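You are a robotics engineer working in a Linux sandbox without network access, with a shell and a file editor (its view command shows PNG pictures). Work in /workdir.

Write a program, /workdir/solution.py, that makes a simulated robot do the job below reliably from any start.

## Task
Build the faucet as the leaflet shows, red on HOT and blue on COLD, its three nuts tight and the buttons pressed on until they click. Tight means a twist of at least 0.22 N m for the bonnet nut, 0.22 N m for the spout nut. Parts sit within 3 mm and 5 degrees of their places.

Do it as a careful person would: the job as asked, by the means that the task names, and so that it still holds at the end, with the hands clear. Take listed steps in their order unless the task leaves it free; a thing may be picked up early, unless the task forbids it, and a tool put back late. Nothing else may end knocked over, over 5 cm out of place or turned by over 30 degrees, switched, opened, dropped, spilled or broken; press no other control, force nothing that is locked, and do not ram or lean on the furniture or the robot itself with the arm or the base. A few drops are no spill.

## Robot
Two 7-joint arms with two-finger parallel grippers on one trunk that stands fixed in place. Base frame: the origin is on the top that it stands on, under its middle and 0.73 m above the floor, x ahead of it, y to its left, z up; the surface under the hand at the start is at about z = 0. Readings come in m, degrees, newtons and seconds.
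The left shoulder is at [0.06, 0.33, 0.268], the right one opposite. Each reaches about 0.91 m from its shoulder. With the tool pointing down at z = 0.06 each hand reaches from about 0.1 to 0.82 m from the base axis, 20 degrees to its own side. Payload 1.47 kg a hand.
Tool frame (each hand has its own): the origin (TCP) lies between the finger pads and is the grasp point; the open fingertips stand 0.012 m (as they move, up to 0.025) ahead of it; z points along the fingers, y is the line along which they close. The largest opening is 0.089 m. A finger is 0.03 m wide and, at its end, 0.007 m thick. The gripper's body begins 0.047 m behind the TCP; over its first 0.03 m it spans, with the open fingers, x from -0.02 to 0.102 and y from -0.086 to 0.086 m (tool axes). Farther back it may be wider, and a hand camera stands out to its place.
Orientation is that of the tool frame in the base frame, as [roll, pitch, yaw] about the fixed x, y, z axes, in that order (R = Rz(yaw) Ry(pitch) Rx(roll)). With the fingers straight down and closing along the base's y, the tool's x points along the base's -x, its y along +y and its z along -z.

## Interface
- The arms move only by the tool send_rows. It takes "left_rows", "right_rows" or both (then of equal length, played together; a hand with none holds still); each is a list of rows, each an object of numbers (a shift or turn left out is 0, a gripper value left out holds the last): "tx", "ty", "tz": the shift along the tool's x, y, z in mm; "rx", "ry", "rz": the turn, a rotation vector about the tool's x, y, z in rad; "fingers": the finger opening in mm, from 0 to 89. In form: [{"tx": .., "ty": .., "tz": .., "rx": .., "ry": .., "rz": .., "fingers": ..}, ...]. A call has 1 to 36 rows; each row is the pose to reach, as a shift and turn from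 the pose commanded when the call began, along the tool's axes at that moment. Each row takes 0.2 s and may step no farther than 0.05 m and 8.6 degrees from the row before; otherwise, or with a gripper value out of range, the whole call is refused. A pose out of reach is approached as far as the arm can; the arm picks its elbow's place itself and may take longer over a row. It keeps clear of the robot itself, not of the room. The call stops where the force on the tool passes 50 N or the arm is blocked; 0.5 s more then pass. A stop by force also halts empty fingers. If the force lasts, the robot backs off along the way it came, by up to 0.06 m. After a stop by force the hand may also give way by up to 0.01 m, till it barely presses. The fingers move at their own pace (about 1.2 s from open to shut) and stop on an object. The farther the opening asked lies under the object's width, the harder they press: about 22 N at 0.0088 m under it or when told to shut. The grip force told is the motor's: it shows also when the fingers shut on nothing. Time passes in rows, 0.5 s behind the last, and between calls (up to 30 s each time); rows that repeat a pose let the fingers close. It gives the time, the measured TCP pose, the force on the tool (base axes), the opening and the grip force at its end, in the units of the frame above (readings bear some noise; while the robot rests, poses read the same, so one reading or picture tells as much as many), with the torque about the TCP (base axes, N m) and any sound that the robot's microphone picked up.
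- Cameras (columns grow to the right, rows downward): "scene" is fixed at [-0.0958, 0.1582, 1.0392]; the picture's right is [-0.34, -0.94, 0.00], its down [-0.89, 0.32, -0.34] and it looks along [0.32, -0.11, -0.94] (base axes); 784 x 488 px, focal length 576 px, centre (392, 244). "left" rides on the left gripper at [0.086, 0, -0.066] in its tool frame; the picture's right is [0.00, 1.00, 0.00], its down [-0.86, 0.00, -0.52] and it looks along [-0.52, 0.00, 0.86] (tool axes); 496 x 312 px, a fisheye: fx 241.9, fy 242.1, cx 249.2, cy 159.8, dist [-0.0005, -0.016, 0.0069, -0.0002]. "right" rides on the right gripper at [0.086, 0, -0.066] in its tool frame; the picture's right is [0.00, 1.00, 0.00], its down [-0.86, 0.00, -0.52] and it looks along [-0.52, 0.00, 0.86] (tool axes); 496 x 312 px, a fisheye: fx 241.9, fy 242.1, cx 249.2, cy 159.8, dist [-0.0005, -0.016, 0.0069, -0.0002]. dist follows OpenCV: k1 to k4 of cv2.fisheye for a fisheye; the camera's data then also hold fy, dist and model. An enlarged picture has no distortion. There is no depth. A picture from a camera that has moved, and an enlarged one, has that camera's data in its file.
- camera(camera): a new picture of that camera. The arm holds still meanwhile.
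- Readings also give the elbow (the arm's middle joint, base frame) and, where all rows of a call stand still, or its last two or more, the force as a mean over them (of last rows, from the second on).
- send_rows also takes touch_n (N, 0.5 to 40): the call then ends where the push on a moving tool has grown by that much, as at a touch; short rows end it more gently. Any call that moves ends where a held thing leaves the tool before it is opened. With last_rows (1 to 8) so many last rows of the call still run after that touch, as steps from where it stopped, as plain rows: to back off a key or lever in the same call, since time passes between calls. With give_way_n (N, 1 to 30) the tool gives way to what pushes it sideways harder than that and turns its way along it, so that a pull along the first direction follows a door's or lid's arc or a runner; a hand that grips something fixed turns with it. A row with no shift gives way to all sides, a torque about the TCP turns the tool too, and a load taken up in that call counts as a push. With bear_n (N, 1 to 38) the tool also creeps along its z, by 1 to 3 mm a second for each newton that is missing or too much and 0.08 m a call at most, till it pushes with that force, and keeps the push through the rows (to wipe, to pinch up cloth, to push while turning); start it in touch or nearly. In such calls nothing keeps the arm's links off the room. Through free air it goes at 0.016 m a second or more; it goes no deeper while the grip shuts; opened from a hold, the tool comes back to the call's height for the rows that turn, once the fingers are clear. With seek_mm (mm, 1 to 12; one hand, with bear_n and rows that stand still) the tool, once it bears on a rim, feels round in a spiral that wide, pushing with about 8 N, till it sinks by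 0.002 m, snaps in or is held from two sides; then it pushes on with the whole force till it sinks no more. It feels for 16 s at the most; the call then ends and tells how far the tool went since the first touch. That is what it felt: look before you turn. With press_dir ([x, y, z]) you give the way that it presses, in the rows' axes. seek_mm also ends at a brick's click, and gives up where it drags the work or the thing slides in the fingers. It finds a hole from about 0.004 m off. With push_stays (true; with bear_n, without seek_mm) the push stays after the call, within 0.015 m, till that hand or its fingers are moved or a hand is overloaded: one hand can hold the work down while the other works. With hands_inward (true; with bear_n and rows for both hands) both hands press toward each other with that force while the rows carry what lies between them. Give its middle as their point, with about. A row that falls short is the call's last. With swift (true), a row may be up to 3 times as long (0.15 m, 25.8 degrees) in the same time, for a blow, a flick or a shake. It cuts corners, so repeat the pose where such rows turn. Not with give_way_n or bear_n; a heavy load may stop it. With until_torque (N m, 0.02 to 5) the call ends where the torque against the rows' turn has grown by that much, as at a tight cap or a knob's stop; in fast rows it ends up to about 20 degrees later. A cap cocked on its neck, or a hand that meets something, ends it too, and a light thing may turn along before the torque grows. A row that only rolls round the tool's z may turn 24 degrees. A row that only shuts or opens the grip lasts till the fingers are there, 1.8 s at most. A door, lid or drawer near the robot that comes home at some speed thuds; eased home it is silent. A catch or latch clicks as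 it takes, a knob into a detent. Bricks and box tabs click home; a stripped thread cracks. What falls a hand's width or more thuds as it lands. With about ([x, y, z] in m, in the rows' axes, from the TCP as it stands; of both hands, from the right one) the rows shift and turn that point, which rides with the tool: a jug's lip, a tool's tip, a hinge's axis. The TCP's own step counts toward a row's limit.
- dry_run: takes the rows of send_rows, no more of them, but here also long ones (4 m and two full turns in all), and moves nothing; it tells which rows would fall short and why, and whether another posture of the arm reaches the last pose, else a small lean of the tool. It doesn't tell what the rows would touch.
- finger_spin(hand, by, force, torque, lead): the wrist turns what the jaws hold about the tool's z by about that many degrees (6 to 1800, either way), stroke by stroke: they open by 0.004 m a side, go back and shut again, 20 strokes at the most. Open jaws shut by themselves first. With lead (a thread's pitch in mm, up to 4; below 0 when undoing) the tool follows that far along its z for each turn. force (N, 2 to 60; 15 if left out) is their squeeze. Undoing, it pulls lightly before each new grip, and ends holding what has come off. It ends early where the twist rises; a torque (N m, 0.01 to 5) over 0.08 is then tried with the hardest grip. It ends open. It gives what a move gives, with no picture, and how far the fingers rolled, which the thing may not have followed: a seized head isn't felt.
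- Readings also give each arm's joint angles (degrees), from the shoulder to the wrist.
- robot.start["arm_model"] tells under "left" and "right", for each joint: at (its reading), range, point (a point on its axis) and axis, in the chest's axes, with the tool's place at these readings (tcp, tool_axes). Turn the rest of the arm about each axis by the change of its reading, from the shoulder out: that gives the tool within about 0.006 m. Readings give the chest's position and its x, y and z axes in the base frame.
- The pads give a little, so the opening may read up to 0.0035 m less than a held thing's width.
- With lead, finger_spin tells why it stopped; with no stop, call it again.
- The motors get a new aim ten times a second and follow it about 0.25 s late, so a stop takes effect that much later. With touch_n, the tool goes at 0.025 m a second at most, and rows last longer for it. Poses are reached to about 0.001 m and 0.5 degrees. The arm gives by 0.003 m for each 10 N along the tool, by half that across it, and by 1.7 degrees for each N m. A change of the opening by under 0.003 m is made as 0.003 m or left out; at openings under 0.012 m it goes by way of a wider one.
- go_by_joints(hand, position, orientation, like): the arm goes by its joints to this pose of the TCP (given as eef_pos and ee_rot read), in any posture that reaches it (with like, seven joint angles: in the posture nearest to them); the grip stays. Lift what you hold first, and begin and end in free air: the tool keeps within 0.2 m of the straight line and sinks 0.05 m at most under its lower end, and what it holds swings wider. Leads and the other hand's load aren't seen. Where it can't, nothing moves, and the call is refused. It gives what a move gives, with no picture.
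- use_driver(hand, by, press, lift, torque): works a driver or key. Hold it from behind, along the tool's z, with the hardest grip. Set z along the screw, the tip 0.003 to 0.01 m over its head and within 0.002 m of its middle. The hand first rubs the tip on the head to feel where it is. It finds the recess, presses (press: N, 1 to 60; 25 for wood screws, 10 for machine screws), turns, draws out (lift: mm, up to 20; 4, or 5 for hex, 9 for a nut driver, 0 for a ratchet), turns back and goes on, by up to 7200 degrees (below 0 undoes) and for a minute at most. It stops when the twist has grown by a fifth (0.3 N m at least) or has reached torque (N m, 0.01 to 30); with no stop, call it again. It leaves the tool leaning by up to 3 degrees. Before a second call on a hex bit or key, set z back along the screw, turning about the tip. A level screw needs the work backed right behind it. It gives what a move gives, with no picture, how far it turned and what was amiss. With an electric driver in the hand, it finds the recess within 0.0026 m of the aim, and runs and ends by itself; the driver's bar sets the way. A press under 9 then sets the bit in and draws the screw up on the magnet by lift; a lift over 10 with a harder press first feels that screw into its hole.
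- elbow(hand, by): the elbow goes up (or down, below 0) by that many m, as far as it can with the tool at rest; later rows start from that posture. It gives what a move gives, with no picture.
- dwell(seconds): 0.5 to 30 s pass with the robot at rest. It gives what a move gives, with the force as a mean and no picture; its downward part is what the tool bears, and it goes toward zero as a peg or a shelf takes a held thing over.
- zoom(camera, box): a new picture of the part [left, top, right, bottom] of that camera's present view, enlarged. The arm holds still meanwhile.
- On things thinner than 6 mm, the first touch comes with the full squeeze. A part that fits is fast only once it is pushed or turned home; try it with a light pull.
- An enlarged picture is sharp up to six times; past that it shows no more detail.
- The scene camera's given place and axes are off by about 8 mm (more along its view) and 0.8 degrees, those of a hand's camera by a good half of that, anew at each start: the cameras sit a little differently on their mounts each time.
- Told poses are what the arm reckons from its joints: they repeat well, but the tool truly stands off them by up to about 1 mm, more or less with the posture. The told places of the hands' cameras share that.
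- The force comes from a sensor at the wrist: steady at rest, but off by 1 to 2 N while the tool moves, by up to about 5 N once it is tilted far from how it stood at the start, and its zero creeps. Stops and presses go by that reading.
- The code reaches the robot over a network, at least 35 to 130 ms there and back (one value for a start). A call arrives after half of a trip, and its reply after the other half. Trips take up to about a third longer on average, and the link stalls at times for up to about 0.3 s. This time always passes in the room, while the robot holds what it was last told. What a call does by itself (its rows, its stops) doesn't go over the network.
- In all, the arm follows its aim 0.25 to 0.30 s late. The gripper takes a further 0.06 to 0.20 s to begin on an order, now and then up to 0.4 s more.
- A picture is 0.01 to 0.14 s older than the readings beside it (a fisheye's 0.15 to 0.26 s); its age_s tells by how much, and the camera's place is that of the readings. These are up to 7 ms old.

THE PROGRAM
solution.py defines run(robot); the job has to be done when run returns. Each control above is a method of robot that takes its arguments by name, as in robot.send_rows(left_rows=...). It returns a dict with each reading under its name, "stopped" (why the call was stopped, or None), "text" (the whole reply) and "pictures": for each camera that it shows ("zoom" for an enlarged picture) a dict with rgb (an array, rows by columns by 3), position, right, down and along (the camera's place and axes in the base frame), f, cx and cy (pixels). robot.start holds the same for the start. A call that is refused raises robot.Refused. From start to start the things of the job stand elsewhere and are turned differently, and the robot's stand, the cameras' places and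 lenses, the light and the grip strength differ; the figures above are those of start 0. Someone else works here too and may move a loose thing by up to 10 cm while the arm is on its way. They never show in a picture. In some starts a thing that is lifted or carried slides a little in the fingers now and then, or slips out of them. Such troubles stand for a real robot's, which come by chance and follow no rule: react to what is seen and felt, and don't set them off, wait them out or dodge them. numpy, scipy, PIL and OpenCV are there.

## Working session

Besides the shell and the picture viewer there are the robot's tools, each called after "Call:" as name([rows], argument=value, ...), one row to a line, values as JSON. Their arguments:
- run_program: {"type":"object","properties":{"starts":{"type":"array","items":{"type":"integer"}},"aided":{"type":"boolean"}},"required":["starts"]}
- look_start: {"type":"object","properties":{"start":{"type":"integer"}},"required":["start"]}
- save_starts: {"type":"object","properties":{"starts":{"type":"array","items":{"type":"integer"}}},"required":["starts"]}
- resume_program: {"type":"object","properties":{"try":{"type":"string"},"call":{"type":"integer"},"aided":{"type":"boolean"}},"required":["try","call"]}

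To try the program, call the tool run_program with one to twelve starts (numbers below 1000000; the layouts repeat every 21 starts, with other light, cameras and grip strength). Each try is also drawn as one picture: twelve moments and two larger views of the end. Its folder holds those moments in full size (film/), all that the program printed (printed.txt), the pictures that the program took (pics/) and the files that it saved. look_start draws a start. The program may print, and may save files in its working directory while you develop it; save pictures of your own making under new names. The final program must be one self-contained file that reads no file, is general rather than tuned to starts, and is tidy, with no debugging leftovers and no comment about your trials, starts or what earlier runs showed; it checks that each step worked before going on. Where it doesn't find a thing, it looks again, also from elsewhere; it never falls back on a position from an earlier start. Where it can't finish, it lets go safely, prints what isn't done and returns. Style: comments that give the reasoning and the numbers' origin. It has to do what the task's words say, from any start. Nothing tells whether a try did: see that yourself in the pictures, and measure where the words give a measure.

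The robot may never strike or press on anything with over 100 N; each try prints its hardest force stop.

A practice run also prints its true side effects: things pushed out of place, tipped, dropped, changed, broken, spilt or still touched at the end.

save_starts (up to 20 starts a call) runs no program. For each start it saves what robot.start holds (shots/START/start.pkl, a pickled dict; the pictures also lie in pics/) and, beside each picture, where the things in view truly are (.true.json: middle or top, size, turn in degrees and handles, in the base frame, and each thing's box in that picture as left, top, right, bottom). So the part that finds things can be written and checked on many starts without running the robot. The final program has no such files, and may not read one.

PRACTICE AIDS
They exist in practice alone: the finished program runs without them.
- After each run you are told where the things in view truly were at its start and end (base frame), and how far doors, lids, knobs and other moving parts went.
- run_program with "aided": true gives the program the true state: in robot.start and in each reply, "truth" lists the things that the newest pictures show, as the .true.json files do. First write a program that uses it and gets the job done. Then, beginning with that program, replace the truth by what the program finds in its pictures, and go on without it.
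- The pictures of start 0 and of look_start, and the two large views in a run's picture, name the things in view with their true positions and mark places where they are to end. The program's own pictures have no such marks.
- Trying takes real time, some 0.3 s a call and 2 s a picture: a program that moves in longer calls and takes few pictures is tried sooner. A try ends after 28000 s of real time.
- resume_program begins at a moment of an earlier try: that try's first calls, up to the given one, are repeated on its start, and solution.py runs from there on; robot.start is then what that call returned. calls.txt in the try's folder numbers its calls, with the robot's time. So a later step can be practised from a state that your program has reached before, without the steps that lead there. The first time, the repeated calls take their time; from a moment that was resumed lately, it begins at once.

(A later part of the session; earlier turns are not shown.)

```bash
cd /workdir; cat src/30_room.py src/35_holds.py; cat src/dev.py src/dev_drop.py src/dev_x.py src/dev_run.py
```

```text
# ---------------------------------------------------------------- the hand and the room around it

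DOWNWARD = np.diag([1.0, -1.0, -1.0])


class Pose(namedtuple("Pose", "tcp yaw lean roll", defaults=(0.0, 0.0))):
    """A tool pose, counted from straight down: yaw is the bearing of the camera's side, lean
    raises that side and roll tips the line of the jaws."""

    @classmethod
    def of(cls, tcp, axes):
        _, _, z, w = Rotation.from_matrix(DOWNWARD @ axes).as_quat()
        yaw = wrap(-2 * np.degrees(np.arctan2(z, w)))
        roll, lean, _ = Rotation.from_matrix(DOWNWARD @ yawed(-yaw) @ axes).as_rotvec(degrees=True)
        return cls(tcp, yaw, lean, roll)

    @property
    def axes(self):
        return yawed(self.yaw) @ DOWNWARD @ turn(np.radians([self.roll, self.lean, 0]))

    def moved(self, shift):
        return self._replace(tcp=self.tcp + shift)

    def at_height(self, z):
        return self._replace(tcp=at_height(self.tcp, z))

    def back(self, distance):
        return self.moved(-distance * self.axes[:, 2])

    def hand(self, gap):
        return self.tcp + hand_points(gap) @ self.axes.T


CAMERA_PLACE = np.array([86.0, 0.0, -66.0])
CAMERA_AXES = np.array([[0, 1, 0], [-0.8567, 0, -0.5158], [-0.5158, 0, 0.8567]])


def fingertip(gap):
    """How far the tips stand ahead of the TCP: they swing on 55 mm links, from 12 mm when open."""
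    return np.sqrt(55.0 ** 2 - (gap / 2 - 8.9) ** 2) - 30.0


def box_points(xs, ys, zs, spacing):
    """Points on the twelve edges of a box."""
    ticks = [np.linspace(a, b, int(abs(b - a) / spacing) + 2) for a, b in (xs, ys, zs)]
    grid = np.stack(np.meshgrid(*ticks), -1).reshape(-1, 3)
    ends = sum(np.isclose(grid[:, k], t[0]) * 1 + np.isclose(grid[:, k], t[-1]) for k, t in enumerate(ticks))
    return grid[ends >= 2]


def hand_boxes(gap):
    """The gripper as boxes (ranges of x, y and z in tool axes), measured in side views of it."""
    tip, half = fingertip(gap), gap / 2
    finger = np.array([[(-width, width), (half + inner, min(half + outer, 87)), (tip - far, tip - near)]
                       for width, inner, outer, near, far in ((15, 0, 7, 0, 10), (15, 0, 13, 11, 40), (14, 0, 20, 42, 47),
                                                              (14, 0, 28, 52, 58), (8, 33, 52, 59, 85))])
    palm, drive, camera = [(-27, 27), (-50, 50), (-100, -45)], [(-57, -35), (-20, 20), (-125, -80)], \
        [(72, 107), (-18, 18), (-105, -60)]
    return np.vstack([finger, finger * [[1], [-1], [1]], [palm, drive, camera]])


@lru_cache(maxsize=200)
def hand_points(gap):
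    """The outline of the gripper and of the wrist behind it, in tool axes."""
    wrist = [radius * heading(np.arange(0, 360, 20.0)) - depth * UP
             for radius, depth in ((42, 150), (52, 170), (48, 220), (48, 290))]
    return np.vstack([box_points(*box, 9 if box[2].max() > -45 else 18) for box in hand_boxes(gap)] + wrist)


def hand_distances(points, gap):
    """How far points in tool axes lie from the gripper; below zero they are inside it."""
    boxes = hand_boxes(gap)
    beyond = abs(points[..., None, :] - boxes.mean(2)) - np.ptp(boxes, axis=2) / 2
    return (np.linalg.norm(np.maximum(beyond, 0), axis=-1) + np.minimum(beyond.max(-1), 0)).min(-1)


def prism(centre, top, radius=0.0, yaw=0.0, length=0.0, width=0.0, bottom=-np.inf):
    """An upright obstacle: a box in plan, rounded off by the radius."""
    return [centre[0], centre[1], top, bottom, radius, *heading(yaw)[:2], length / 2, width / 2]


def plan_distances(points, prisms):
    x, y, _, _, radius, cos, sin, along, across = np.reshape(prisms, (-1, 9)).T
    dx, dy = points[..., :1] - x, points[..., 1:2] - y
    u, v = abs(dx * cos + dy * sin) - along, abs(dy * cos - dx * sin) - across
    return np.hypot(np.maximum(u, 0), np.maximum(v, 0)) + np.minimum(np.maximum(u, v), 0) - radius


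def tops(prisms):
    return np.reshape(prisms, (-1, 9))[:, 2]


def bottoms(prisms):
    return np.reshape(prisms, (-1, 9))[:, 3]


def distances(points, prisms):
    """Each point's distance from the nearest prism; below zero it is inside one."""
    z = points[..., 2:]
    return np.maximum(plan_distances(points, prisms), np.maximum(z - tops(prisms), bottoms(prisms) - z)).min(-1, initial=1000)


def clearance(points, prisms):
    return distances(points, prisms).min()


def roofed(points, prisms):
    """Whether anything is in the way above the points."""
    return np.any((plan_distances(points, prisms) < 2) & (points[..., 2:] < bottoms(prisms)))


def nearby(point, prisms, reach):
    return list(compress(prisms, plan_distances(point, prisms) < reach))


def rise_needed(points, prisms, margin):
    """How far the points must go up to pass over the prisms."""
    over = plan_distances(points, prisms) < margin
    return np.where(over, tops(prisms) + margin - points[..., 2:], -np.inf).max()


# ---------------------------------------------------------------- ways to hold a part

MOST_LEAN = 41  # of a hand on the table or at a post, before its knuckles come down on what lies there


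class Hold(namedtuple("Hold", "part foot frame width end spare")):
    """A part's pose in tool axes, the end that the jaws cover (None if the hold only serves to move
    the part), and how far the fingers could draw back and still hold it."""

    @classmethod
    def at(cls, part, axes, point, pad, width, end, spare):
        """From the tool's axes and a point, both in the part's own axes, and that point's place on
        the pads: (aside, back from the tips)."""
        return cls(part, [pad[0], 0, fingertip(width) - pad[1]] - point @ axes, axes.T, width, end, spare)

    @property
    def pitch(self):
        """The angle between the fingers and the part's axis, at the end that they cover."""
        return angle_between(self.frame[:, 2], UP if self.end == FOOT else -UP)

    @property
    def ready(self):
        """Whether the hand can fit the part as it holds it."""
        return self.end == TOP and self.pitch < MOST_LEAN

    @property
    def awkward(self):
        """Whether the part had better be put down and taken anew. A seal creeps from under the corner of
        the pads, and then goes into its bore askew."""
        return self.end is None or self.part.kind_name == "seal" and self.ready and self.pitch > 28

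    def tool(self, foot, frame):
        """The tool's pose with the part in that pose."""
        axes = frame @ self.frame.T
        return Pose.of(foot - axes @ self.foot, axes)

    def hull(self):
        return self.foot + self.part.hull @ self.frame.T

    def approach(self, pose):
        """Back from the tool's pose on the part, until the tips are 8 mm short of it."""
        points = self.hull()
        return pose.back(fingertip(self.width) + 8 - points[abs(points[:, 0]) < 30, 2].min())


def grip_angles(part):
    """Bearings of the camera's side around the part's axis at which the jaws find it square."""
    return {"plate": (0, 180), "handle": range(0, 360, 45)}.get(part.kind_name, range(0, 360, 15))


def end_hold(part, end, angle, pitch, cover=None):
    """A hold on one end: along the axis at pitch 0, and from the side at 90. The camera then is at
    that end too, out of the other hand's way."""
    kind, sideways = part.kind, abs(pitch) > MOST_LEAN
    width = 56 if part.kind_name == "handle" and angle % 90 == 0 else kind.widths[end]  # on two knobs, not four
    cover = cover or (kind.share if sideways or end == FOOT else part.height - kind.tips)
    if sideways:  # the fingers' edge crosses the axis, and their tips go 10 mm past it
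        cover -= 15 * abs(np.cos(np.radians(pitch)))
        pad, spare = (-15, 10), 7.5 if cover > 3.5 else -1
    else:  # a leaning hand takes the part near the low corner of its pads, which reaches deepest
        cover -= 5 * abs(np.sin(np.radians(pitch)))
        pad, spare = (np.clip(-pitch / 2, -8, 8), 0), cover - 3.5
    axes = (DOWNWARD if end == FOOT else LEVEL) @ Pose(None, angle, pitch).axes
    return Hold.at(part, axes, (cover if end == FOOT else part.height - cover) * UP, pad, width, end, spare)


def tube_hold(part, distance, pitch, end=TOP, roll=0, angle=180):
    """The spout swivels in the pads unless they are on its tube within 21 mm of its balance point,
    91 mm from the hub. For fitting, the hand comes from above with its camera over the hub."""
    axes = turn(np.radians(roll) * SPOUT_TUBE) @ Pose(None, angle, pitch).axes
    return Hold.at(part, axes, SPOUT_ROOT * UP + distance * SPOUT_TUBE / SPOUT_TUBE[0], (0, 12), 18, end, 8)


def table_holds(part):
    """The holds that a hand from above may get on a part as it lies."""
    leans, down = range(-40, 41, 8), -UP @ part.frame
    if part.kind_name == "spout":  # from the side, the hand leaves room for the other one
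        holds = [tube_hold(part, CAMERA_PLACE[0], lean) for lean in leans]
        holds += [tube_hold(part, 109, lean + 24, FOOT, roll, 0) for roll in (-105, -90, 90, 105) for lean in leans]
    else:
        holds = []
        for end, angle in product((TOP, FOOT), grip_angles(part)):
            x, y, z = end_hold(part, end, angle, 0).frame @ down
            plumb = np.degrees(np.arctan2(x, z)) * (z < 0.99)  # the pitch at which the hand is most upright
            holds += [end_hold(part, end, angle, plumb + lean) for lean in leans if -MOST_LEAN < plumb + lean < 100]
    return [hold for hold in holds
            if abs(hold.frame[1] @ down) < 0.45 and angle_between(hold.frame[2], down) < MOST_LEAN]


def makeshift_holds(part):
    """Holds that just get a part out of a tight spot, with the pads' very corner if need be: across
    it, or end to end if it lies. Each is given by the jaws' bearing, a point and the width there."""
    if part.kind_name == "plate":
        return []
    if part.kind_name == "spout":
        holds = [tube_hold(part, distance, lean, None, roll, angle) for distance in (72, 91, 110)
                 for roll in range(0, 360, 12) for angle in (0, 180) for lean in range(-48, 49, 16)]
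        return [hold for hold in holds if angle_between(hold.frame[2], -UP @ part.frame) < 55]
    level, top, widths = at_height(part.axis, 0), (part.height - 2) * UP, part.kind.widths
    if flat(level) < 0.2:
        end = TOP if part.axis[2] > 0 else FOOT
        grips = [(part.yaw + angle, 3 * UP if end == FOOT else top - UP, end_hold(part, end, angle, 0).width)
                 for angle in grip_angles(part)]
    else:
        across = (2 * UP, widths[FOOT]), (min(part.height / 2, 17) * UP, widths[FOOT]), (top, widths[TOP])
        grips = [(bearing(level) + side, point, width) for side in (90, -90) for point, width in across]
        if part.height * flat(level) + widths[FOOT] * abs(part.axis[2]) < part.height + 8:  # the jaws will level it
            grips += [(bearing(level) + side, part.centre + widths[TOP] / 4 * part.frame[2], part.height) for side in (0, 180)]
    holds = []
    for (jaws, point, width), lean in product(grips, range(-64, 65, 8)):
        axes = part.frame.T @ Pose(None, jaws + 90, lean).axes
        holds += [Hold.at(part, axes, point, (aside, 10), width, None, 7.5) for aside in (-11, 0, 11) if aside * lean <= 0]
    return holds


def next_holds(hold):
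    """The holds with which the other hand can take a part over: on its free end, and with the jaws
    crossed, so that each pair squares what the other cannot."""
    part = hold.part
    if part.kind_name == "spout":
        return [tube_hold(part, 72, lean) for lean in (-16, -24)]
    jaws = bearing(hold.frame[1] * [1, 1 if hold.end == FOOT else -1, 1])
    angles = grip_angles(part) if part.kind_name == "plate" else (round(jaws), round(jaws) + 180)
    return [end_hold(part, TOP if hold.end == FOOT else FOOT, angle, 0) for angle in angles]


import pickle, os, time
np.set_printoptions(precision=1, suppress=True, linewidth=250)
DEV = dict(calls=0, truth={}, clock=0.0)
def fmt(a):
    if isinstance(a, (float, np.floating)): return "%.2f" % a
    if isinstance(a, (tuple, list)): return "(" + " ".join(fmt(x) for x in a) + ")"
    if isinstance(a, dict): return " ".join(str(k) + "=" + fmt(x) for k, x in a.items())
    return str(a)
def log(*a):
    if a[0] == "dry ok": return
    with open("log.txt", "a") as f: _print("[%d %.0fs]" % (DEV["calls"], DEV["clock"]), *[fmt(x) for x in a], file=f)
import builtins; _print = builtins.print
def print(*a): _print(*a); log("PRINT", *a)
def sounds(r):
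    known = ("stops so far", "clock", "left", "right", "chest", "head pan")
    return [l[:330].replace("; the commanded pose is now the measured one", "") for l in r["text"].split("\n") if not l.startswith(known) and "changed by as much" not in l and l.strip()]
def log_reply(arm):
    s = sounds(arm.reply)
    if s: log("   reply", s)
TRUE_NAME = {"plate": "cover plate", "diverter": "spray diverter", "ring": "bearing ring", "spout": "swivel spout", "seal": "valve seal", "shroud": "valve shroud", "handle": "cross handle"}
def truths(part):
    n = TRUE_NAME.get(part.kind_name, part.name if part.kind_name in ("cartridge", "button") else part.kind_name)
    return [t for t in DEV.get("latest", []) if t["name"] == n]
def truth_of(part): return [(np.array(t["centre"]) * 1000, t["foot_top_z"][0] * 1000, t["yaw"], t["tilt"]) for t in truths(part)]
def true_hold(arm):
    T = truth_of(arm.hold.part)
    if not T: return ""
    foot, frame = arm.held_pose(); c = foot + frame @ ([83, 0, 41.5] if arm.hold.part.kind_name == "spout" else [0, 0, arm.hold.part.height / 2])
    t = min(T, key=lambda t: np.linalg.norm(t[0] - c))
    return "TRUE shift %s tilt %s" % ((t[0] - c) @ arm.axes, t[3])
class Counting:
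    def __init__(self, robot): self.r = robot; self.start = robot.start; self.Refused = robot.Refused
    def __getattr__(self, name):
        def call(**kw):
            DEV["calls"] += 1; out = getattr(self.r, name)(**kw)
            if out.get("truth"): DEV["latest"] = out["truth"]
            DEV["clock"] = out.get("clock", DEV["clock"])
            return out
        return call
def keep(tag, kind, view, *rest):
    d = dict(view.__dict__); d.pop("fields"); d["rgb"] = cv2.imencode(".png", view.rgb[..., ::-1])[1]
    with open("kept.pkl", "ab") as f: pickle.dump((DEV["calls"], tag, kind, d, rest), f)
def keep_all(tag, kind, views, *rest):
    for v in views: keep(tag, kind, v, *rest)
def dev_lifted(job, arm): pass
def packed(v):
    d = dict(v.__dict__); d["fields"] = {}; d["rgb"] = cv2.imencode(".png", v.rgb)[1]; return d
def unpacked(d):
    v = View.__new__(View); v.__dict__.update(d); v.rgb = cv2.imdecode(d["rgb"], 1); return v
def save_state(job):
    if not os.path.exists("first.pkl"): pickle.dump({(a.name, s): [packed(v) for v in vs] for (a, s), vs in job.first_views.items()}, open("first.pkl", "wb"))
    P = job.bench.parts
    st = dict(bench={k: v for k, v in job.bench.__dict__.items() if k != "parts"}, parts=[{k: v for k, v in p.__dict__.items() if k != "kind"} for p in P],
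              arms=[dict(mount=a.mount, parked=a.parked, gains=a.gains, posts=a.posts, lens=a.lens, bias=a.bias, heard=a.heard) for a in job.arms],
              holds=[a.hold and (P.index(a.hold.part), tuple(a.hold[1:])) for a in job.arms], calls=DEV["calls"])
    pickle.dump(st, open("state_%d.pkl" % DEV["calls"], "wb"))
def restore(job, path):
    st = pickle.load(open(path, "rb")); job.bench.__dict__.update(st["bench"]); DEV["calls"] += st["calls"]
    for p, d in zip(job.bench.parts, st["parts"]): p.__dict__.update(d)
    for a, d, h in zip(job.arms, st["arms"], st["holds"]):
        a.__dict__.update(d); a.hold = h and Hold(job.bench.parts[h[0]], *h[1]); a.read(a.reply); a.resume()
    names = {a.name: a for a in job.arms}
    job.first_views = {(names[n], s): [unpacked(d) for d in ds] for (n, s), ds in pickle.load(open(os.path.dirname(path) + "/first.pkl", "rb")).items()}
    return job
def resumed(robot, path):
    robot = Counting(robot)
    robot.start = dict(robot.dwell(seconds=0.5), pictures=pickle.load(open("/workdir/shots/0/start.pkl", "rb"))["pictures"])
    return restore(Job(robot), path)
_fit, _run = Job.fit, run
def fit(self, part):
    if part.done: return
    save_state(self); log("=====", part.name, "cpu", time.process_time()); return _fit(self, part)
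Job.fit = fit
def guarded(f):
    try: f()
    except Exception:
        import traceback; log("CRASH", traceback.format_exc()); raise
def carry_on(robot, path, upto=99):
    job = resumed(robot, path); job.survey = lambda: None
    def go():
        try: job.build()
        except Trouble as t: print("Giving up:", t)
        job.withdraw()
    guarded(go)

_lower, FORCED = Job.lower, set()
def lower(self, arm):
    part = arm.hold.part
    rng = np.random.default_rng(int(abs(arm.posts[0][0] + arm.tcp[1]) * 1000) + SEED)
    if part.name in FORCED or rng.random() > CHANCE.get(part.kind_name, CHANCE["other"]): return _lower(self, arm)
    FORCED.add(part.name)
    goal = arm.hold.tool(self.place(arm, part, part.kind.entry + 15), self.fitting_frame(arm))
    route = arm.route(goal, self.bench.obstacles())
    if not arm.can_follow(route): return _lower(self, arm)
    k = rng.integers(1, len(route))
    if k > 20: arm.move(route[:k - 20]); route = route[k - 20:]; k = 20
    rows = arm.rows(route[:k + 1])
    for r in rows[k - 1:]: r["fingers"] = float(arm.hold.width + 8)
    arm.call("send_rows", **{arm.name + "_rows": rows}); arm.resume()
    log("FORCED", part.name, k, len(route), route[k - 1].tcp + route[k - 1].axes @ arm.hold.foot)
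    arm.fingers(0)
    log("STILL HELD"); return _lower(self, arm)
Job.lower = lower
def build(self):
    persist("the survey", self.survey, 3)
    for part in self.bench.parts:
        if part.kind_name in ("handle", "button") and not [p for p in self.bench.named("cartridge") if p.post == part.post][0].done: continue
        if part.kind_name == "spout nut" and not self.bench.named("spout")[0].done: continue
        for arm in self.arms: arm.heard = ""
        try: persist("the " + part.name, lambda: self.fit(part), 4)
        except Trouble as t: self.robot.camera(camera="scene"); log("FAILED", part.name, truth_of(part))
Job.build = build
SEED, CHANCE = 1, {"other": 0.6, "plate": 1}
def run(robot): guarded(lambda: _run(Counting(robot)))

def run(robot):
    robot = Counting(robot); job = Job(robot); L, R = job.arms
    def show(tag, arm): log(tag, arm.name, arm.joints, "elbow", 1000 * np.array(arm.reply[arm.name + "_elbow"]), "tcp", arm.tcp, arm.pose[1:])
    def el(arm, by=0.3):
        try: arm.command("elbow", by=by); show("  elbow %.1f" % by, arm)
        except Trouble as t: log("  elbow refused", t)
    def to(arm, *p):
        goal = Pose(np.array(p[:3], float), *p[3:])
        try: arm.move(arm.route(goal, job.bench.obstacles()))
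        except Trouble as t: log("trouble", t)
        show("went", arm)
    show("start", L); show("start", R); el(L); el(R)
    job.park(R); show("parked", R); el(R)
    for p in [(330, 0, 300, -90), (200, 100, 250, -90), (100, 80, 250, -90), (450, 450, 250, 0), (100, 600, 250, 90), (330, -250, 250, -90), (300, 330, 250, 0)]:
        to(L, *p); el(L)
    to(L, 330, 0, 300, -90, 0); to(L, 330, 0, 280, -90, 85); el(L); to(L, 330, 0, 300, -90, 0); el(L)
    to(L, 330, 0, 280, -45, 60, 60); el(L); to(L, 330, 0, 300, -90, 0); el(L)
    to(L, 330, 0, 280, 0, 0, 85); el(L); to(L, 330, 0, 300, -90, 0); el(L)
    to(L, 330, 0, 280, 0, 0, -85); el(L); to(L, 330, 0, 300, -90, 0); el(L)
    el(L, -0.1); to(L, 400, 300, 300, 0); to(L, 330, 0, 300, -90); to(L, 400, 300, 300, 0); to(L, 330, 0, 300, -90); el(L)
    job.park(L); show("parked", L); el(L)


def run(robot): guarded(lambda: _run(Counting(robot)))
```

```bash
cd /workdir; cat src/45_bench.py src/50_move.py
```

```text
# ---------------------------------------------------------------- what stands where

TABLE = prism((0, 0), 0, 2000)
KIT_AREA = (30, 650), (-560, 560)  # where the kit may be laid out, in x and y
WORK_AREA = (-150, 650), (-590, 590)  # the table within reach
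DECK_TOP, DECK_BOTTOM = 63.0, 45.0


def first_floor(kind_name):
    """The height of a part's foot as the kit is laid out: three in a holder, the spout on a rest."""
    return {"cartridge": 5.0, "diverter": 5.0, "spout": 14.5}.get(kind_name, 0.0)


class Bench:
    """The stand, the leaflet and the parts, as last seen."""

    def __init__(self):
        self.parts = parts_in_order()
        self.middle = None  # under the centre post
        self.frame = LEVEL  # of the stand: x to its back, y to its left
        self.hot_side = 1
        self.leaflet, self.holders = [], []
        self.strays = []  # places where something lies that is not known yet

    def named(self, kind_name):
        return [part for part in self.parts if part.kind_name == kind_name]

    def on_stand(self, x, y, z=0.0):
        return self.middle + self.frame @ [x, y, z]

    def side(self, post):
        """1 for the left post, 0 for the centre one and -1 for the right one."""
        return {"hot": self.hot_side, "centre": 0, "cold": -self.hot_side}[post]

    def post(self, side):
        return self.on_stand(0, side * POST_SPACING, POST_TOP[side])

    def stand(self):
        """Its deck, the body's bar and posts, its legs and the brackets that screw them down."""
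        yaw = bearing(self.frame[:, 0])
        return [prism(self.middle, DECK_TOP, 0, yaw, 88, 288, DECK_BOTTOM), prism(self.middle, 69, 0, yaw, 30, 236, DECK_TOP),
                *[prism(self.post(side), top, 15) for side, top in POST_TOP.items()],
                *[prism(self.on_stand(0, y), top, 0, yaw, length, 18) for y in (-135, 135)
                  for top, length in ((DECK_TOP, 88), (22, 126))]]

    def things(self, without=None):
        """Everything on the table."""
        if self.middle is None:  # not seen yet: nothing in the work area is taller than the built faucet
            return [prism((0, 0), 170, 2000), prism((760, 0), LEAFLET_TOP, 0, 0, 400, 2000)]
        prisms = self.stand() + self.leaflet + self.holders
        for part in self.parts:
            if part.foot is not None and part is not without:
                prisms += part.prisms()
        return prisms

    def obstacles(self):
        """What a way across the table passes over; a stray may be as large as a shroud."""
        return [TABLE] + self.things() + [prism(place, place[2] + 50, 30) for place in self.strays]

    def around(self, part):
        """What a loose part rests on, and everything else."""
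        things = self.things(without=part)
        under = (plan_distances(part.middle, things) < 0) & (tops(things) < part.top)
        return [TABLE] + list(compress(things, under)), list(compress(things, ~under))

    def screen(self, part, spot):
        """A test for the points of a part near that spot that the stand or a holder hides from an eye."""
        things = nearby(spot, self.stand() + self.holders, 2 * part.extent + 70)
        return lambda points, eye: (distances(sight_lines(points, eye, np.arange(0, 80, 12)), things) < -2).any(1)

    def find_body(self, views):
        """Each post that seems to show suggests a place for all three; the views then vote."""
        spots, guesses = grid((180, 500), (-320, 320), 36), []
        for side, offsets in ((0, [0]), (1, [-POST_SPACING, POST_SPACING])):
            for fit, _ in distinct(scan(views, POST[side], [(LEVEL, POST_TOP[side] * UP)], spots, 19), 8, 6):
                guesses += [Fit(0, at_height(fit.foot + offset * frame[:, 1], POST_TOP[0]), frame)
                            for offset in offsets for frame in map(yawed, range(-18, 19, 6))]
        # The cameras are not calibrated yet and disagree by up to 12 mm.
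        best = max(guesses, key=lambda fit: support(views, BODY, fit, 12), default=None)
        if best is None or support(views, BODY, best, 12) < 0.5:
            return False
        self.middle, self.frame = at_height(best.foot, 0), best.frame
        self.place_leaflet(self.on_stand(100, 0), self.frame)  # until it is seen, it may stand that close
        return True

    def place_leaflet(self, foot, frame):
        """As a flight of steps, finest where the fingers get near."""
        heights = np.r_[0, 5, 10, 16, 24, 34, 46, np.arange(60, LEAFLET_TOP + 1, 30)]
        self.leaflet = [prism(foot + frame @ (low * LEAFLET_RISE + [110, 0, 0]), high, 1, bearing(frame[:, 0]), 220, LEAFLET_WIDTH)
                        for low, high in zip(heights, heights[1:])]

    def find_leaflet(self, views):
        half, guesses = LEAFLET_WIDTH / 2, []
        stances = [(yawed(yaw), 0 * UP) for yaw in range(-14, 15, 2)]
        for y in (-half, half):
            spots = grid((self.middle[0] + 90, 660), (y - 200, y + 200), 80)
            corner = leaflet_model((0, -0.6 * y), [0], 70)
            for rough, view in distinct(scan(views, corner, stances, spots, 42, 1.5), 10, 5):
                guesses += [fit._replace(foot=fit.foot - y * fit.frame[:, 1])
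                            for fit, _ in scan([view], corner, stances, np.array([rough.foot]), 25, 1.5)]
        whole = leaflet_model((-half, half), (-half, half), 170)
        best = max(guesses, key=lambda fit: support(views, whole, fit, 5), default=None)
        log("found", "leaflet", best.foot, bearing(best.frame[:, 0]), [support(views, whole, best, 5)])
        if best and support(views, whole, best, 5) > 0.55:
            showing = [view for view in views if view.inside(view.project(whole.outline(*best[1:], view.eye)[0])).mean() > 0.2]
            best = fit_outline(showing, whole, best.foot, best.frame, 1, turns=[UP]) if showing else best
            log("refit", best.score, best.foot, bearing(best.frame[:, 0]), len(showing))
            self.place_leaflet(at_height(best.foot, 0), best.frame)

    def read_labels(self, views):
        """The stand's front carries a coloured square 11 mm wide before each of its two words."""
        def share(colour, y):
            patch = self.on_stand(-35.5, y, DECK_TOP) + grid((-4, 4), (-4, 4), 2)
            return max(view.share(colour, patch) for view in views)

        self.hot_side = 1 if share("red", 120.5) + share("blue", -82) >= share("blue", 120.5) + share("red", -82) else -1

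    def sightings(self, part, views, spots):
        """Where the views may show the part standing as it does in the kit, the likeliest place first."""
        model, period, offset = part.kind.model, part.kind.period, first_floor(part.kind_name) * UP
        matches = scan(views, model.hub(), [(LEVEL, offset)], spots, 19)
        if period:  # it is enough to look for its turn where its round middle shows
            turned = [(yawed(yaw), offset) for yaw in np.arange(0, period, 3 if period > 90 else 6)]
            matches = [match for fit, view in distinct(matches, 8, 16)
                       for match in scan([view], model, turned, np.array([fit.foot - offset]), 3)]
        others = self.leaflet + COLUMNS + [p for other in self.parts if other is not part and other.foot is not None
                                           for p in other.prisms() if not other.done]
        found = []
        for fit, view in matches:
            # A match on, in or behind a known thing is a trick of that thing's edges.
            middle = fit.foot + part.height / 2 * fit.frame[:, 2]
            sight = middle + np.linspace(0.02, 0.5, 40)[:, None] * (view.eye - middle)
            if (fit.score > 0.35 and plan_distances(middle, others).min() > 0
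                    and clearance(sight, others + self.stand()) > -2):
                found.append((part.painted([view], fit), view))
        sightings = []
        for fit, view in distinct(found, max(14, 1.6 * part.radius), 6):
            if part.kind_name == "spout":  # the view of its hub may not show its tube
                fit = max((fit._replace(frame=yawed(yaw)) for yaw in range(0, 360, 4)),
                          key=lambda fit: support(views, model.limbs(), fit, 6))
            exact = fit_outline([view], model, fit.foot, fit.frame, 1.5, turns=[UP] * bool(period))
            # What matches in one view only is mostly something else, at another height.
            agreed = part.painted([view], exact._replace(score=support(views, model, exact, 12))).score
            sightings.append(Fit((fit.score + agreed) / 2, at_height(exact.foot, fit.foot[2]), exact.frame))
        return sorted(sightings, key=lambda fit: -fit.score)

    def likely_spots(self, kind_name):
        """The diverter is too plain to be told from glints at a distance, but it stands midway
        between the cartridges in their holder."""
        hot, cold = (part.foot for part in self.named("cartridge"))
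        if kind_name == "diverter" and hot is not None and cold is not None and abs(flat(hot - cold) - 100) < 12:
            self.holders = [prism((hot + cold) / 2, 22, 0, bearing(hot - cold), 152, 52)]
            return np.array([at_height((hot + cold) / 2, 0)])
        return grid(*KIT_AREA, 36)

    def find_parts(self, views):
        """The most distinctive parts come first, so that the plain ones are not mistaken for them."""
        for kind_name in ("ring", "bonnet nut", "button", "seal", "cartridge", "diverter", "spout", "plate",
                          "shroud", "handle", "spout nut"):
            parts = self.named(kind_name)
            for colour in {part.colour for part in parts}:
                alike = [part for part in parts if part.colour == colour]
                found = self.sightings(alike[0], views, self.likely_spots(kind_name))
                log("found", kind_name, colour, [round(fit.score, 2) for fit in found])
                for part, fit in zip(alike, found):
                    if fit.score > 0.4:
                        part.foot, part.frame = fit.foot, fit.frame
        (spout,) = self.named("spout")
        if spout.foot is not None:  # its rest: a board, a peg in the hub and a block under the nozzle
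            self.holders += [prism(spout.foot + spout.frame @ [x, 0, 0], top, 0, spout.yaw, length, width)
                             for x, top, length, width in ((85, 15, 226, 56), (0, 30, 28, 28), (175, 60, 30, 30))]

    # ---- parts that have fallen or been moved

    def leads(self, part, view, before):
        """Spots on the table or the deck where a view shows something new that no known part
        accounts for, each with a score for how much that looks like the part."""
        news = view.news(before)
        for other in self.parts:
            if other.foot is not None:
                outline = cv2.convexHull(np.int32(view.project(other.outline())))
                cv2.drawContours(news, [outline], 0, 0, cv2.FILLED)
                cv2.drawContours(news, [outline], 0, 0, 9)
        table = grid(*WORK_AREA, 6)
        spots = np.vstack([table[plan_distances(table, self.leaflet + COLUMNS).min(1) > -5],
                           self.on_stand(0, 0, DECK_TOP + 7) + grid((-42, 42), (-144, 144), 6) @ self.frame.T])
        pixels = view.project(spots + 10 * UP)  # a part's middle is about that far over what it lies on
        window = int(2 * min(part.extent, 30) * view.f / view.eye[2])
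        cover = sample(cv2.blur(np.float32(news), (window, window)), pixels) * view.inside(pixels)
        leads = []
        while cover.max() > 0.1:
            spot = spots[cover.argmax()]
            if cover.max() > 0.25:
                self.strays.append(spot)
            for fit in self.matches(part, [view], [spot], max(15, 0.8 * part.extent))[:1]:
                share = sample(news, view.project(part.kind.model.surface(fit.foot, fit.frame, view.eye))).mean()
                leads.append((fit.score * min(1.0, share / 0.4), at_height(fit.foot + fit.frame @ part.centre, spot[2])))
            cover[np.linalg.norm(spots - spot, axis=1) < max(30, part.extent)] = 0
        return leads

    def rival(self, part, fit):
        """The known part of the same colour that stands where this one seems to, if any."""
        middle = fit.foot + part.height / 2 * fit.frame[:, 2]
        return next((other for other in self.parts if other is not part and other.foot is not None
                     and other.colour == part.colour and clearance(middle[None], other.prisms()) < -2), None)

    def rate(self, part, views, fit, reach=2.0):
        """Discounts a fit that lacks the part's colour, or that matches only with its hub, as on any ring."""
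        if part.kind_name in ("spout", "handle"):
            fit = fit._replace(score=min(fit.score, support(views, part.kind.model.limbs(), fit, reach) + 0.1))
        return part.painted(views, fit)

    def levels(self, part, spot):
        """The spot at all heights at which a part may rest there: on the table, or caught on something."""
        things = [thing for thing in self.things(without=part) if thing not in self.leaflet]
        highest = tops(nearby(spot, things, min(part.extent, 30))).max(initial=0)
        return [at_height(spot, z) for z in np.linspace(0, highest, int(np.ceil(highest / 15)) + 1)]

    def possible(self, part, fit, slack):
        """Whether the part would be borne in that pose, and not be in a known part's place."""
        outline = fit.foot + part.hull @ fit.frame.T
        bearers = self.things(without=part) + COLUMNS + [TABLE] * part.rests(fit.frame)
        return (clearance(outline, [TABLE] + self.stand()[:1]) > -slack and clearance(outline, bearers) < slack
                and not self.rival(part, fit))

    def matches(self, part, views, spots, reach):
        """The part's best matches around some spots, whichever way it lies; the best first."""
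        model, hidden = part.kind.model, self.screen(part, spots[0])
        stances = part.stances(propped=bool(nearby(spots[0], self.things(without=part) + COLUMNS, part.extent + reach)))
        fits = [fit for spot in spots for fit in try_stances(views[0], model, stances, spot, reach, part.cell)]
        fits = islice((fit for fit in sorted(fits, key=by_score)[::-1] if self.possible(part, fit, 7)), 40 * len(views))
        play = 4 + part.extent / 40  # between the views, as the spots' heights are up to 8 mm off
        fits = [fit._replace(score=support(views, model, fit, play, part.cell, hidden)) for fit in fits]
        return sorted((self.rate(part, views, fit, play) for fit in fits), key=by_score)[::-1]

    def identify(self, part, views, spot):
        """The part's pose from two close views. Some parts look nearly the same upside down, so
        both ways up are fitted; the usual one wins a tie."""
        model, hidden = part.kind.model, self.screen(part, spot)

        def refine(fit, reach, free=True):
            turns = LEVEL if part.kind.period else frame_around(fit.frame[:, 2]).T[:2]
            freedom = (ANYWHERE, turns) if free else (ON_ITS_PLANE, [UP])
            fit = self.rate(part, views, fit_outline(views, model, fit.foot, fit.frame, reach, *freedom, hidden))
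            return fit._replace(score=(fit.score + 0.01 * fit.frame[2, 2]) * self.possible(part, fit, 6))

        def flipped(fit):
            return Fit(0, fit.foot + part.height * fit.frame[:, 2], fit.frame @ DOWNWARD)

        def unlike(fits, count):
            kept, axes = [], [0, 2] if part.kind_name == "spout" else [2]
            for fit in fits:
                if all(abs(fit.foot[2] - other.foot[2]) > 20
                       or any(angle_between(fit.frame[:, k], other.frame[:, k]) > 30 for k in axes) for other in kept):
                    kept.append(fit)
            return kept[:count]

        spots = [level for level in self.levels(part, spot) if abs(level[2] - spot[2]) < 25] or [spot]
        matches = self.matches(part, views, spots, 12 + part.extent / 5)
        # Mostly it lies as one of its resting stances has it; if it leans on something, it has to be turned to fit.
        resting = unlike([fit for fit in matches if part.rests(fit.frame)], 3)
        axes = frame_around(SPOUT_TUBE).T if part.kind.period else LEVEL[:2]
        turned = [climb(lambda fit: support(views, model, fit, 14, part.cell, hidden), fit, part.centre, axes, 16)
                  for fit in unlike(matches, 5)]
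        best = max([refine(fit, 6, free=False) for fit in resting] + [refine(fit, 14) for fit in turned + resting],
                   key=by_score, default=Fit(0.0, spot, LEVEL))
        best = max(best, refine(best, 1), refine(flipped(best), 1), key=by_score)
        return flipped(best)._replace(score=best.score) if part.reversible and best.frame[2, 2] < 0 else best

    def record(self, part, fit):
        """Takes a fit for the part's pose. If it seems about to rest on the table, it does."""
        part.foot, part.frame = fit.foot, fit.frame
        if part.rests(part.frame) and part.outline()[:, 2].min() < 4:
            middle = part.middle
            part.frame, offset = part.stance(part.settled(part.frame))
            part.foot = at_height(middle, 0) + offset
        self.strays = [place for place in self.strays if plan_distances(place, part.prisms()).min() > 25]
        for other in self.parts:
            if other is not part and other.foot is not None and not other.done \
                    and clearance(other.middle[None], part.prisms()) < -6 and other.foot[2] >= part.foot[2] - 20:
                other.lose(other.middle)  # two things cannot stand in one place


# ---------------------------------------------------------------- getting about

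class Mover:
    """Moves one arm at a time over the bench, with the other one out of its way."""

    def __init__(self, robot):
        self.robot = robot
        self.arms = Arm(robot, "left"), Arm(robot, "right")
        self.bench = Bench()

    def travel(self, arm, goal, margin=20.0, floor=0.0, **options):
        arm.raise_elbow()
        for attempt in range(3):
            if attempt == 2:
                self.unwind(arm, goal)
            route = arm.route(goal, self.bench.obstacles(), margin, max(floor, 180 * (attempt == 1)))
            if arm.can_follow(route):
                return arm.move(route, **options)
        raise Trouble("the arm finds no way there")

    def unwind(self, arm, goal):
        """The elbow's place depends on the way the arm came, and may drive a joint to its end. High
        over everything, this gives the arm its plainest posture for the goal."""
        def perch(pose):
            out = pose.tcp - arm.shoulder
            reach = np.clip(flat(out), 280, 450) * heading(bearing(out))
            return Pose(at_height(arm.shoulder + reach, 380), pose.yaw)

        log("unwind", arm.name, arm.joints)
        arm.send(arm.route(perch(arm.pose), self.bench.obstacles()))
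        if arm.tcp[2] < 250:  # the tool may sink by 50 mm on the way
            raise Trouble("the arm cannot rise")
        pose = perch(goal)
        like = np.array([bearing(pose.tcp - arm.shoulder), 0, 0, 0, 0, 0, -arm.wrist_turn(pose)]) * -arm.side
        arm.command("go_by_joints", position=(pose.tcp / 1000).tolist(), like=(like + [0, -25, 0, 100, 0, 95, 0]).tolist(),
                    orientation=Rotation.from_matrix(pose.axes).as_euler("xyz", degrees=True).tolist())
        log("unwound", arm.joints)

    def park(self, arm):
        """Swings an arm outward, which turns the narrow side of its shoulder to the work."""
        if not arm.parked:
            out = 60.0 * arm.side
            self.travel(arm, Pose(at_height(arm.shoulder + 410 * heading(out), 380), out - 90 * arm.side), 40, 380)
            arm.raise_elbow()
            arm.parked = True

    def make_room(self, arm):
        for other in self.arms:
            if other is not arm:
                self.park(other)

    def go(self, arm, goal, **options):
        self.make_room(arm)
        self.travel(arm, goal, **options)

    def reachable(self, ways):
        """The first of several ways, each (arm, poses, anything), that its arm can follow."""
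        for attempt in range(2):
            for arm, poses, way in ways[:10]:
                self.make_room(arm)
                arm.raise_elbow()
                if arm.can_follow(arm.route(poses[0], self.bench.obstacles()) + poses[1:]):
                    return arm, poses, way
            if ways and not attempt:
                self.make_room(ways[0][0])
                self.unwind(ways[0][0], ways[0][1][0])
        raise Trouble("no hand can get there")
```

```bash
cd /workdir; cat src/55_look.py; cat src/90_run.py
```

```text
# ---------------------------------------------------------------- looking

# Where a hand's camera takes overviews from (y on its own side), 390 mm up: each covers about
# 330 x 660 mm of the table, in two enlarged halves.
STATIONS = [(40, 130), (200, 105), (335, 230), (470, 330), (470, 110)]
HALVES = [(75, 0, 265, 190), (233, 0, 423, 190)]
# In two close views clutter scores 0.4 at most, and a part in a mistaken stance 0.55.
LIKELY, SURE = 0.45, 0.6


class Lookout(Mover):
    """Finds things with the hands' cameras."""

    def __init__(self, robot):
        super().__init__(robot)
        self.first_views = {}  # by arm and station

    def overview(self, arm, station):
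        pose = Pose(np.zeros(3), 0, 17)  # the lean brings the camera's view down past the fingers
        self.go(arm, pose.moved([station[0], station[1] * arm.side, 390] - pose.axes @ CAMERA_PLACE), fingers=89)
        views = [arm.picture(box) for box in HALVES]
        keep_all("survey", arm.name, views)
        return views

    def survey(self):
        self.first_views = {(arm, station): self.overview(arm, station) for arm in self.arms for station in STATIONS}
        sights = [(arm, view) for (arm, _), views in self.first_views.items() for view in views]
        if not self.bench.find_body([view for _, view in sights]):
            sights += [(arm, view) for arm in self.arms[::-1] for x in (270, 400) for view in self.overview(arm, (x, 30))]
        views = [view for _, view in sights]
        if self.bench.middle is None and not self.bench.find_body(views):
            raise Trouble("the faucet's body is not to be seen")
        for arm in self.arms[::-1]:
            self.calibrate(arm)
            table = grid((120, 450), (-430, 430), 12)
            arm.gains = WOOD / np.median(np.vstack([view.colours(table) for owner, view in sights if owner is arm]), 0)
        for arm, view in sights:
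            view.correct(arm.mount, arm.gains)
        self.bench.find_leaflet(views)
        self.bench.read_labels(views)
        self.bench.find_parts(views)

    def working_yaw(self, arm):
        """At the stand the camera faces along it, away from the arm: clear of spout and leaflet."""
        return bearing(self.bench.frame[:, 0]) - 90 * arm.side

    def calibrate(self, arm):
        """Finds the camera's mounting error and the posts, from views of the posts all round."""
        sides, sights = list(POST_TOP), []
        arm.posts = {side: self.bench.post(side) for side in sides}
        first = np.concatenate([arm.mount] + [arm.posts[side][:2] for side in sides])

        def errors(x):
            # Each in units of a sight's error, 0.2 mm: the mount is told to 5 mm and 0.008 rad.
            out = [x[:3] / 25, x[3:6] / 0.04, (x[6:] - first[6:]) / 200]
            for side, told, seen in sights:
                axes, eye = mounted(told, x[:6])
                miss = axes @ (at_height(x[6 + 2 * sides.index(side):], POST_TOP[side]) - eye) - seen
                out.append(miss - 0.6 * unit(seen) * (miss @ unit(seen)))  # depth is the weaker measure
            return np.concatenate(out)

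        for over, swing, z, targets in ((0, 80, 275, sides), (0, 0, 225, [0]), (0, -70, 175, [0]), (0, 80, 175, [0]),
                                        (0, 0, 175, [0]), (arm.side, 0, 175, [arm.side]), (-arm.side, 0, 175, [-arm.side])):
            self.go(arm, Pose(at_height(arm.posts[over], z), self.working_yaw(arm) + swing * arm.side))
            doubt = 22 if len(sights) < 5 else 12
            for side in targets:
                view = arm.zoom(arm.posts[side], 15 + doubt)
                # The post's size in the picture is open too, so the fit starts at several distances.
                fit = max((fit_outline([view], POST[side], arm.posts[side] + far * unit(arm.posts[side] - view.eye),
                                       reach=doubt, slack=ANYWHERE) for far in (0, -8, 8)), key=by_score)
                keep("post", side, view, arm.posts[side])
                log("post", side, fit.score, fit.foot - arm.posts[side])
                if fit.score > 0.55:
                    sights.append((side, view.told, view.axes @ (fit.foot - view.eye)))
            result = least_squares(errors, first, x_scale=[1, 1, 1, 0.005, 0.005, 0.005] + [1] * 6, loss="soft_l1", f_scale=0.4)
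            arm.mount = result.x[:6]
            arm.posts = {side: at_height(result.x[6 + 2 * k:], POST_TOP[side]) for k, side in enumerate(sides)}
        across = arm.posts[1] - arm.posts[-1]
        log("mount", arm.name, arm.mount * [1, 1, 1, 1000, 1000, 1000], arm.posts, len(sights), np.std(result.fun[12:]))
        if len(sights) < 6 or abs(flat(across) - 2 * POST_SPACING) > 3:
            raise Trouble("the pictures of the posts do not agree")
        self.bench.middle, self.bench.frame = at_height(arm.posts[0], 0), yawed(bearing(across) - 90)

    def viewpoints(self, target, distance, used):
        """An arm, two poses side by side from which it sees the target, and the place between them:
        from above if it can, and not from a place that was used before."""
        things, options = self.bench.things() + COLUMNS, []
        for yaw, slant, far in product(range(0, 360, 30), (0, 25, 45, 58), (distance, distance + 70)):
            pose = Pose(target, yaw, 20 - slant)
            toward = turn(np.radians(slant) * heading(yaw + 90)) @ UP
            eyes = [target + far * unit(toward + side * heading(yaw + 90)) for side in (-0.25, 0.25)]  # 28 degrees apart
            poses = [pose._replace(tcp=eye - pose.axes @ CAMERA_PLACE) for eye in eyes]
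            way = np.linspace(poses[0].hand(89), poses[1].hand(89), 6)
            if clearance(way, nearby(way.mean((0, 1)), things, 300) + [TABLE]) > 12:
                lines = np.vstack([np.linspace(target, eye, 30)[2:] for eye in eyes])
                hidden = sum(clearance(point[None], things) < 6 for point in lines[::2])
                place = target + far * toward
                cost = 0.3 * slant + 0.1 * far + 10 * hidden + sum(20 for old in used if flat(old - place) < 40)
                options += [(cost + 0.2 * max(0, strain + 40) + 5 * arm.parked + 0.03 * abs(arm.wrist_turn(poses[0])),
                             arm, poses, place)
                            for arm in self.arms for strain in [max(map(arm.strain, poses))] if strain < -10]
        return [option[1:] for option in sorted(options, key=lambda option: option[0])]

    def inspect(self, part, spot):
        """The part's best fit near a spot, whichever way up, from close views."""
        def both_views(point, radius):
            poses.sort(key=lambda pose: np.linalg.norm(pose.tcp - arm.tcp))
            first = arm.zoom(point, radius)
            arm.line(poses[1], 40)
            return [first, arm.zoom(point, radius)]

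        best, reach = Fit(0.0, spot, LEVEL), max(35, part.extent)
        try:
            arm, poses, place = self.reachable(self.viewpoints(spot + 10 * UP, 150 + 1.3 * part.extent, part.seen_from))
        except Trouble:
            return best
        part.seen_from.append(place)
        self.go(arm, poses[0], fingers=89)
        levels = self.bench.levels(part, spot)
        wide = both_views(spot + 10 * UP, 0.6 * part.extent + reach + 3 * len(levels))
        keep_all("wide", part.name, wide, spot, truth_of(part))
        matches = [(fit, None) for fit in self.bench.matches(part, wide, levels, reach) if fit.score > 0.25]
        for rough, _ in distinct(matches, part.extent, 2):
            views = both_views(rough.foot + rough.frame @ part.centre, part.extent + 16)
            fit = self.bench.identify(part, views, rough.foot - part.stance(rough.frame)[1])
            keep_all("pair", part.name, views, rough.foot - part.stance(rough.frame)[1], truth_of(part))
            log("inspect", part.name, spot, rough.score, "->", fit.score, fit.foot + fit.frame @ part.centre, "tilt", angle_between(fit.frame[:, 2], UP), truth_of(part))
            # Where it was found before and could not be had, it may have been something else.
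            doubt = 0.8 ** sum(fit.score < SURE and np.linalg.norm(fit.foot - foot) < 6 for foot in part.found_at)
            best = max(best, fit._replace(score=fit.score * doubt), key=by_score)
            if best.score > LIKELY:
                break
        log(*(["not at", spot] if not matches else ["dry ok"]))
        return best

    def spots_to_inspect(self, part):
        """Where a missing part may be, the likeliest first; takes overviews as it goes."""
        near = self.bench.middle if part.last_place is None else part.last_place
        if plan_distances(near, self.bench.stand()).min() < 0 and near[2] > 50:
            yield at_height(near, DECK_TOP + 14)
        elif near[2] < 70:
            yield at_height(near, 0)
        doubtful, views = [], []
        for arm, station in sorted(self.first_views, key=lambda s: flat(near - [s[1][0], s[1][1] * s[0].side, 0])):
            views += self.overview(arm, station)
            leads = [lead for view, before in zip(views[-2:], self.first_views[arm, station])
                     for lead in self.bench.leads(part, view, before)]
            log("leads", part.name, arm.name, station, leads)
            doubtful += leads
            yield from (spot for score, spot in sorted(leads, key=lambda lead: -lead[0]) if score > 0.3)
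        # It may have stood there all along, lie on the fitted parts, which the leads leave out, or under the deck.
        floor = first_floor(part.kind_name)
        doubtful += [(fit.score - 0.2, at_height(fit.foot + fit.frame @ part.centre, floor))
                     for fit in self.bench.sightings(part, views, grid(*KIT_AREA, 36))]
        places = [self.bench.on_stand(0, y, DECK_TOP + 14) for y in (-116, -58, 0, 58, 116)] \
            + [self.bench.on_stand(-25, y) for y in (-90, -30, 30, 90)]
        doubtful += [(0.4 - flat(place - near) / 1500 - 0.1 * (place[2] == 0), place) for place in places]
        yield from (spot for _, spot in sorted(doubtful, key=lambda lead: -lead[0])[:24])

    def find(self, part):
        self.bench.strays, tried, best = [], [], Fit(0.0, None, None)
        for spot in self.spots_to_inspect(part):
            if all(np.linalg.norm(spot - other) > 15 for other in tried):
                tried.append(spot)
                fit = self.inspect(part, spot)
                if 0.35 < fit.score < SURE:
                    fit = max(fit, self.inspect(part, fit.foot - part.stance(fit.frame)[1]), key=by_score)
                best = max(best, fit, key=by_score)
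                if best.score > LIKELY:
                    break
        if best.score < 0.33:
            raise Trouble("it is nowhere to be seen")
        part.found_at.append(best.foot)
        self.bench.record(part, best)

    def look_closely(self, arm, part):
        """Measures a loose part afresh; tells how far it stands from where it was thought to."""
        model, turns = part.kind.model, [UP] * bool(part.kind.period or flat(part.axis) > 0.1)
        # The plate's middle tells enough, as the jaws square it.
        view = arm.zoom(part.middle, 56 if part.kind_name == "plate" else part.extent + 14)
        angles = np.linspace(-12, 12, 2 * int(part.extent / 10) + 3) if turns else [0]
        stances = [(yawed(angle) @ part.frame, 0 * UP) for angle in angles]
        hidden = self.bench.screen(part, part.foot)
        rough = max(try_stances(view, model, stances, part.foot, 12, 0.5), key=by_score)
        fit = self.bench.rate(part, [view], fit_outline([view], model, rough.foot, rough.frame, 2, turns=turns, hidden=hidden))
        keep("look", part.kind_name, view, part.foot, part.frame)
        log("look", part.name, fit.score, fit.foot, "off", fit.foot - part.foot, "yaw", bearing(fit.frame[:, 0]), part.yaw)
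        if fit.score < 0.36:
            part.lose(part.middle)
            raise Trouble("it is not where it was seen")
        shift, part.foot, part.frame = flat(fit.foot - part.foot), at_height(fit.foot, part.foot[2]), fit.frame
        return shift

    def look_in_hand(self, arm):
        """Measures whether the held part has slid down in the fingers. The camera looks straight
        down the spout's hub, which hangs far out: there it measures where that is sideways."""
        hold, (foot, frame) = arm.hold, arm.held_pose()
        part, spout = hold.part, hold.part.kind_name == "spout"
        view = arm.zoom(foot + (part.height / 2 - 4) * frame[:, 2], max(part.radius, part.height / 2) + 14)
        fit = fit_outline([view], part.kind.model.hub() if spout else part.kind.model, foot, frame, 4 if spout else 9,
                          np.diag([2, 2, 1] if spout else [0.4, 0.4, 6]), hidden=arm.hides)
        shift = (fit.foot - foot) * ([1, 1, 0] if spout else UP)
        keep("hand", part.kind_name, view, arm.tcp, arm.axes, arm.gap, arm.hold[1:], truth_of(part))
        log("in hand", part.name, fit.score, "shift", (fit.foot - foot) @ arm.axes, "gap", arm.gap, true_hold(arm))
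        if fit.score < 0.3 and part.kind_name not in ("spout", "seal"):  # a seal is as black as the pads
            raise Trouble("it does not sit in the fingers as it should")
        if fit.score > 0.45 and (spout or shift[2] < -2):
            arm.hold = hold._replace(foot=hold.foot + shift @ arm.axes)


def run(robot):
    job = Job(robot)
    for stage in (job.build, job.withdraw):
        try:
            stage()
        except Trouble as trouble:
            print("Giving up:", trouble)
    missing = [part.name for part in job.bench.parts if not part.done]
    print("Not done: " + ", ".join(missing) if missing else "The faucet is built.")
```

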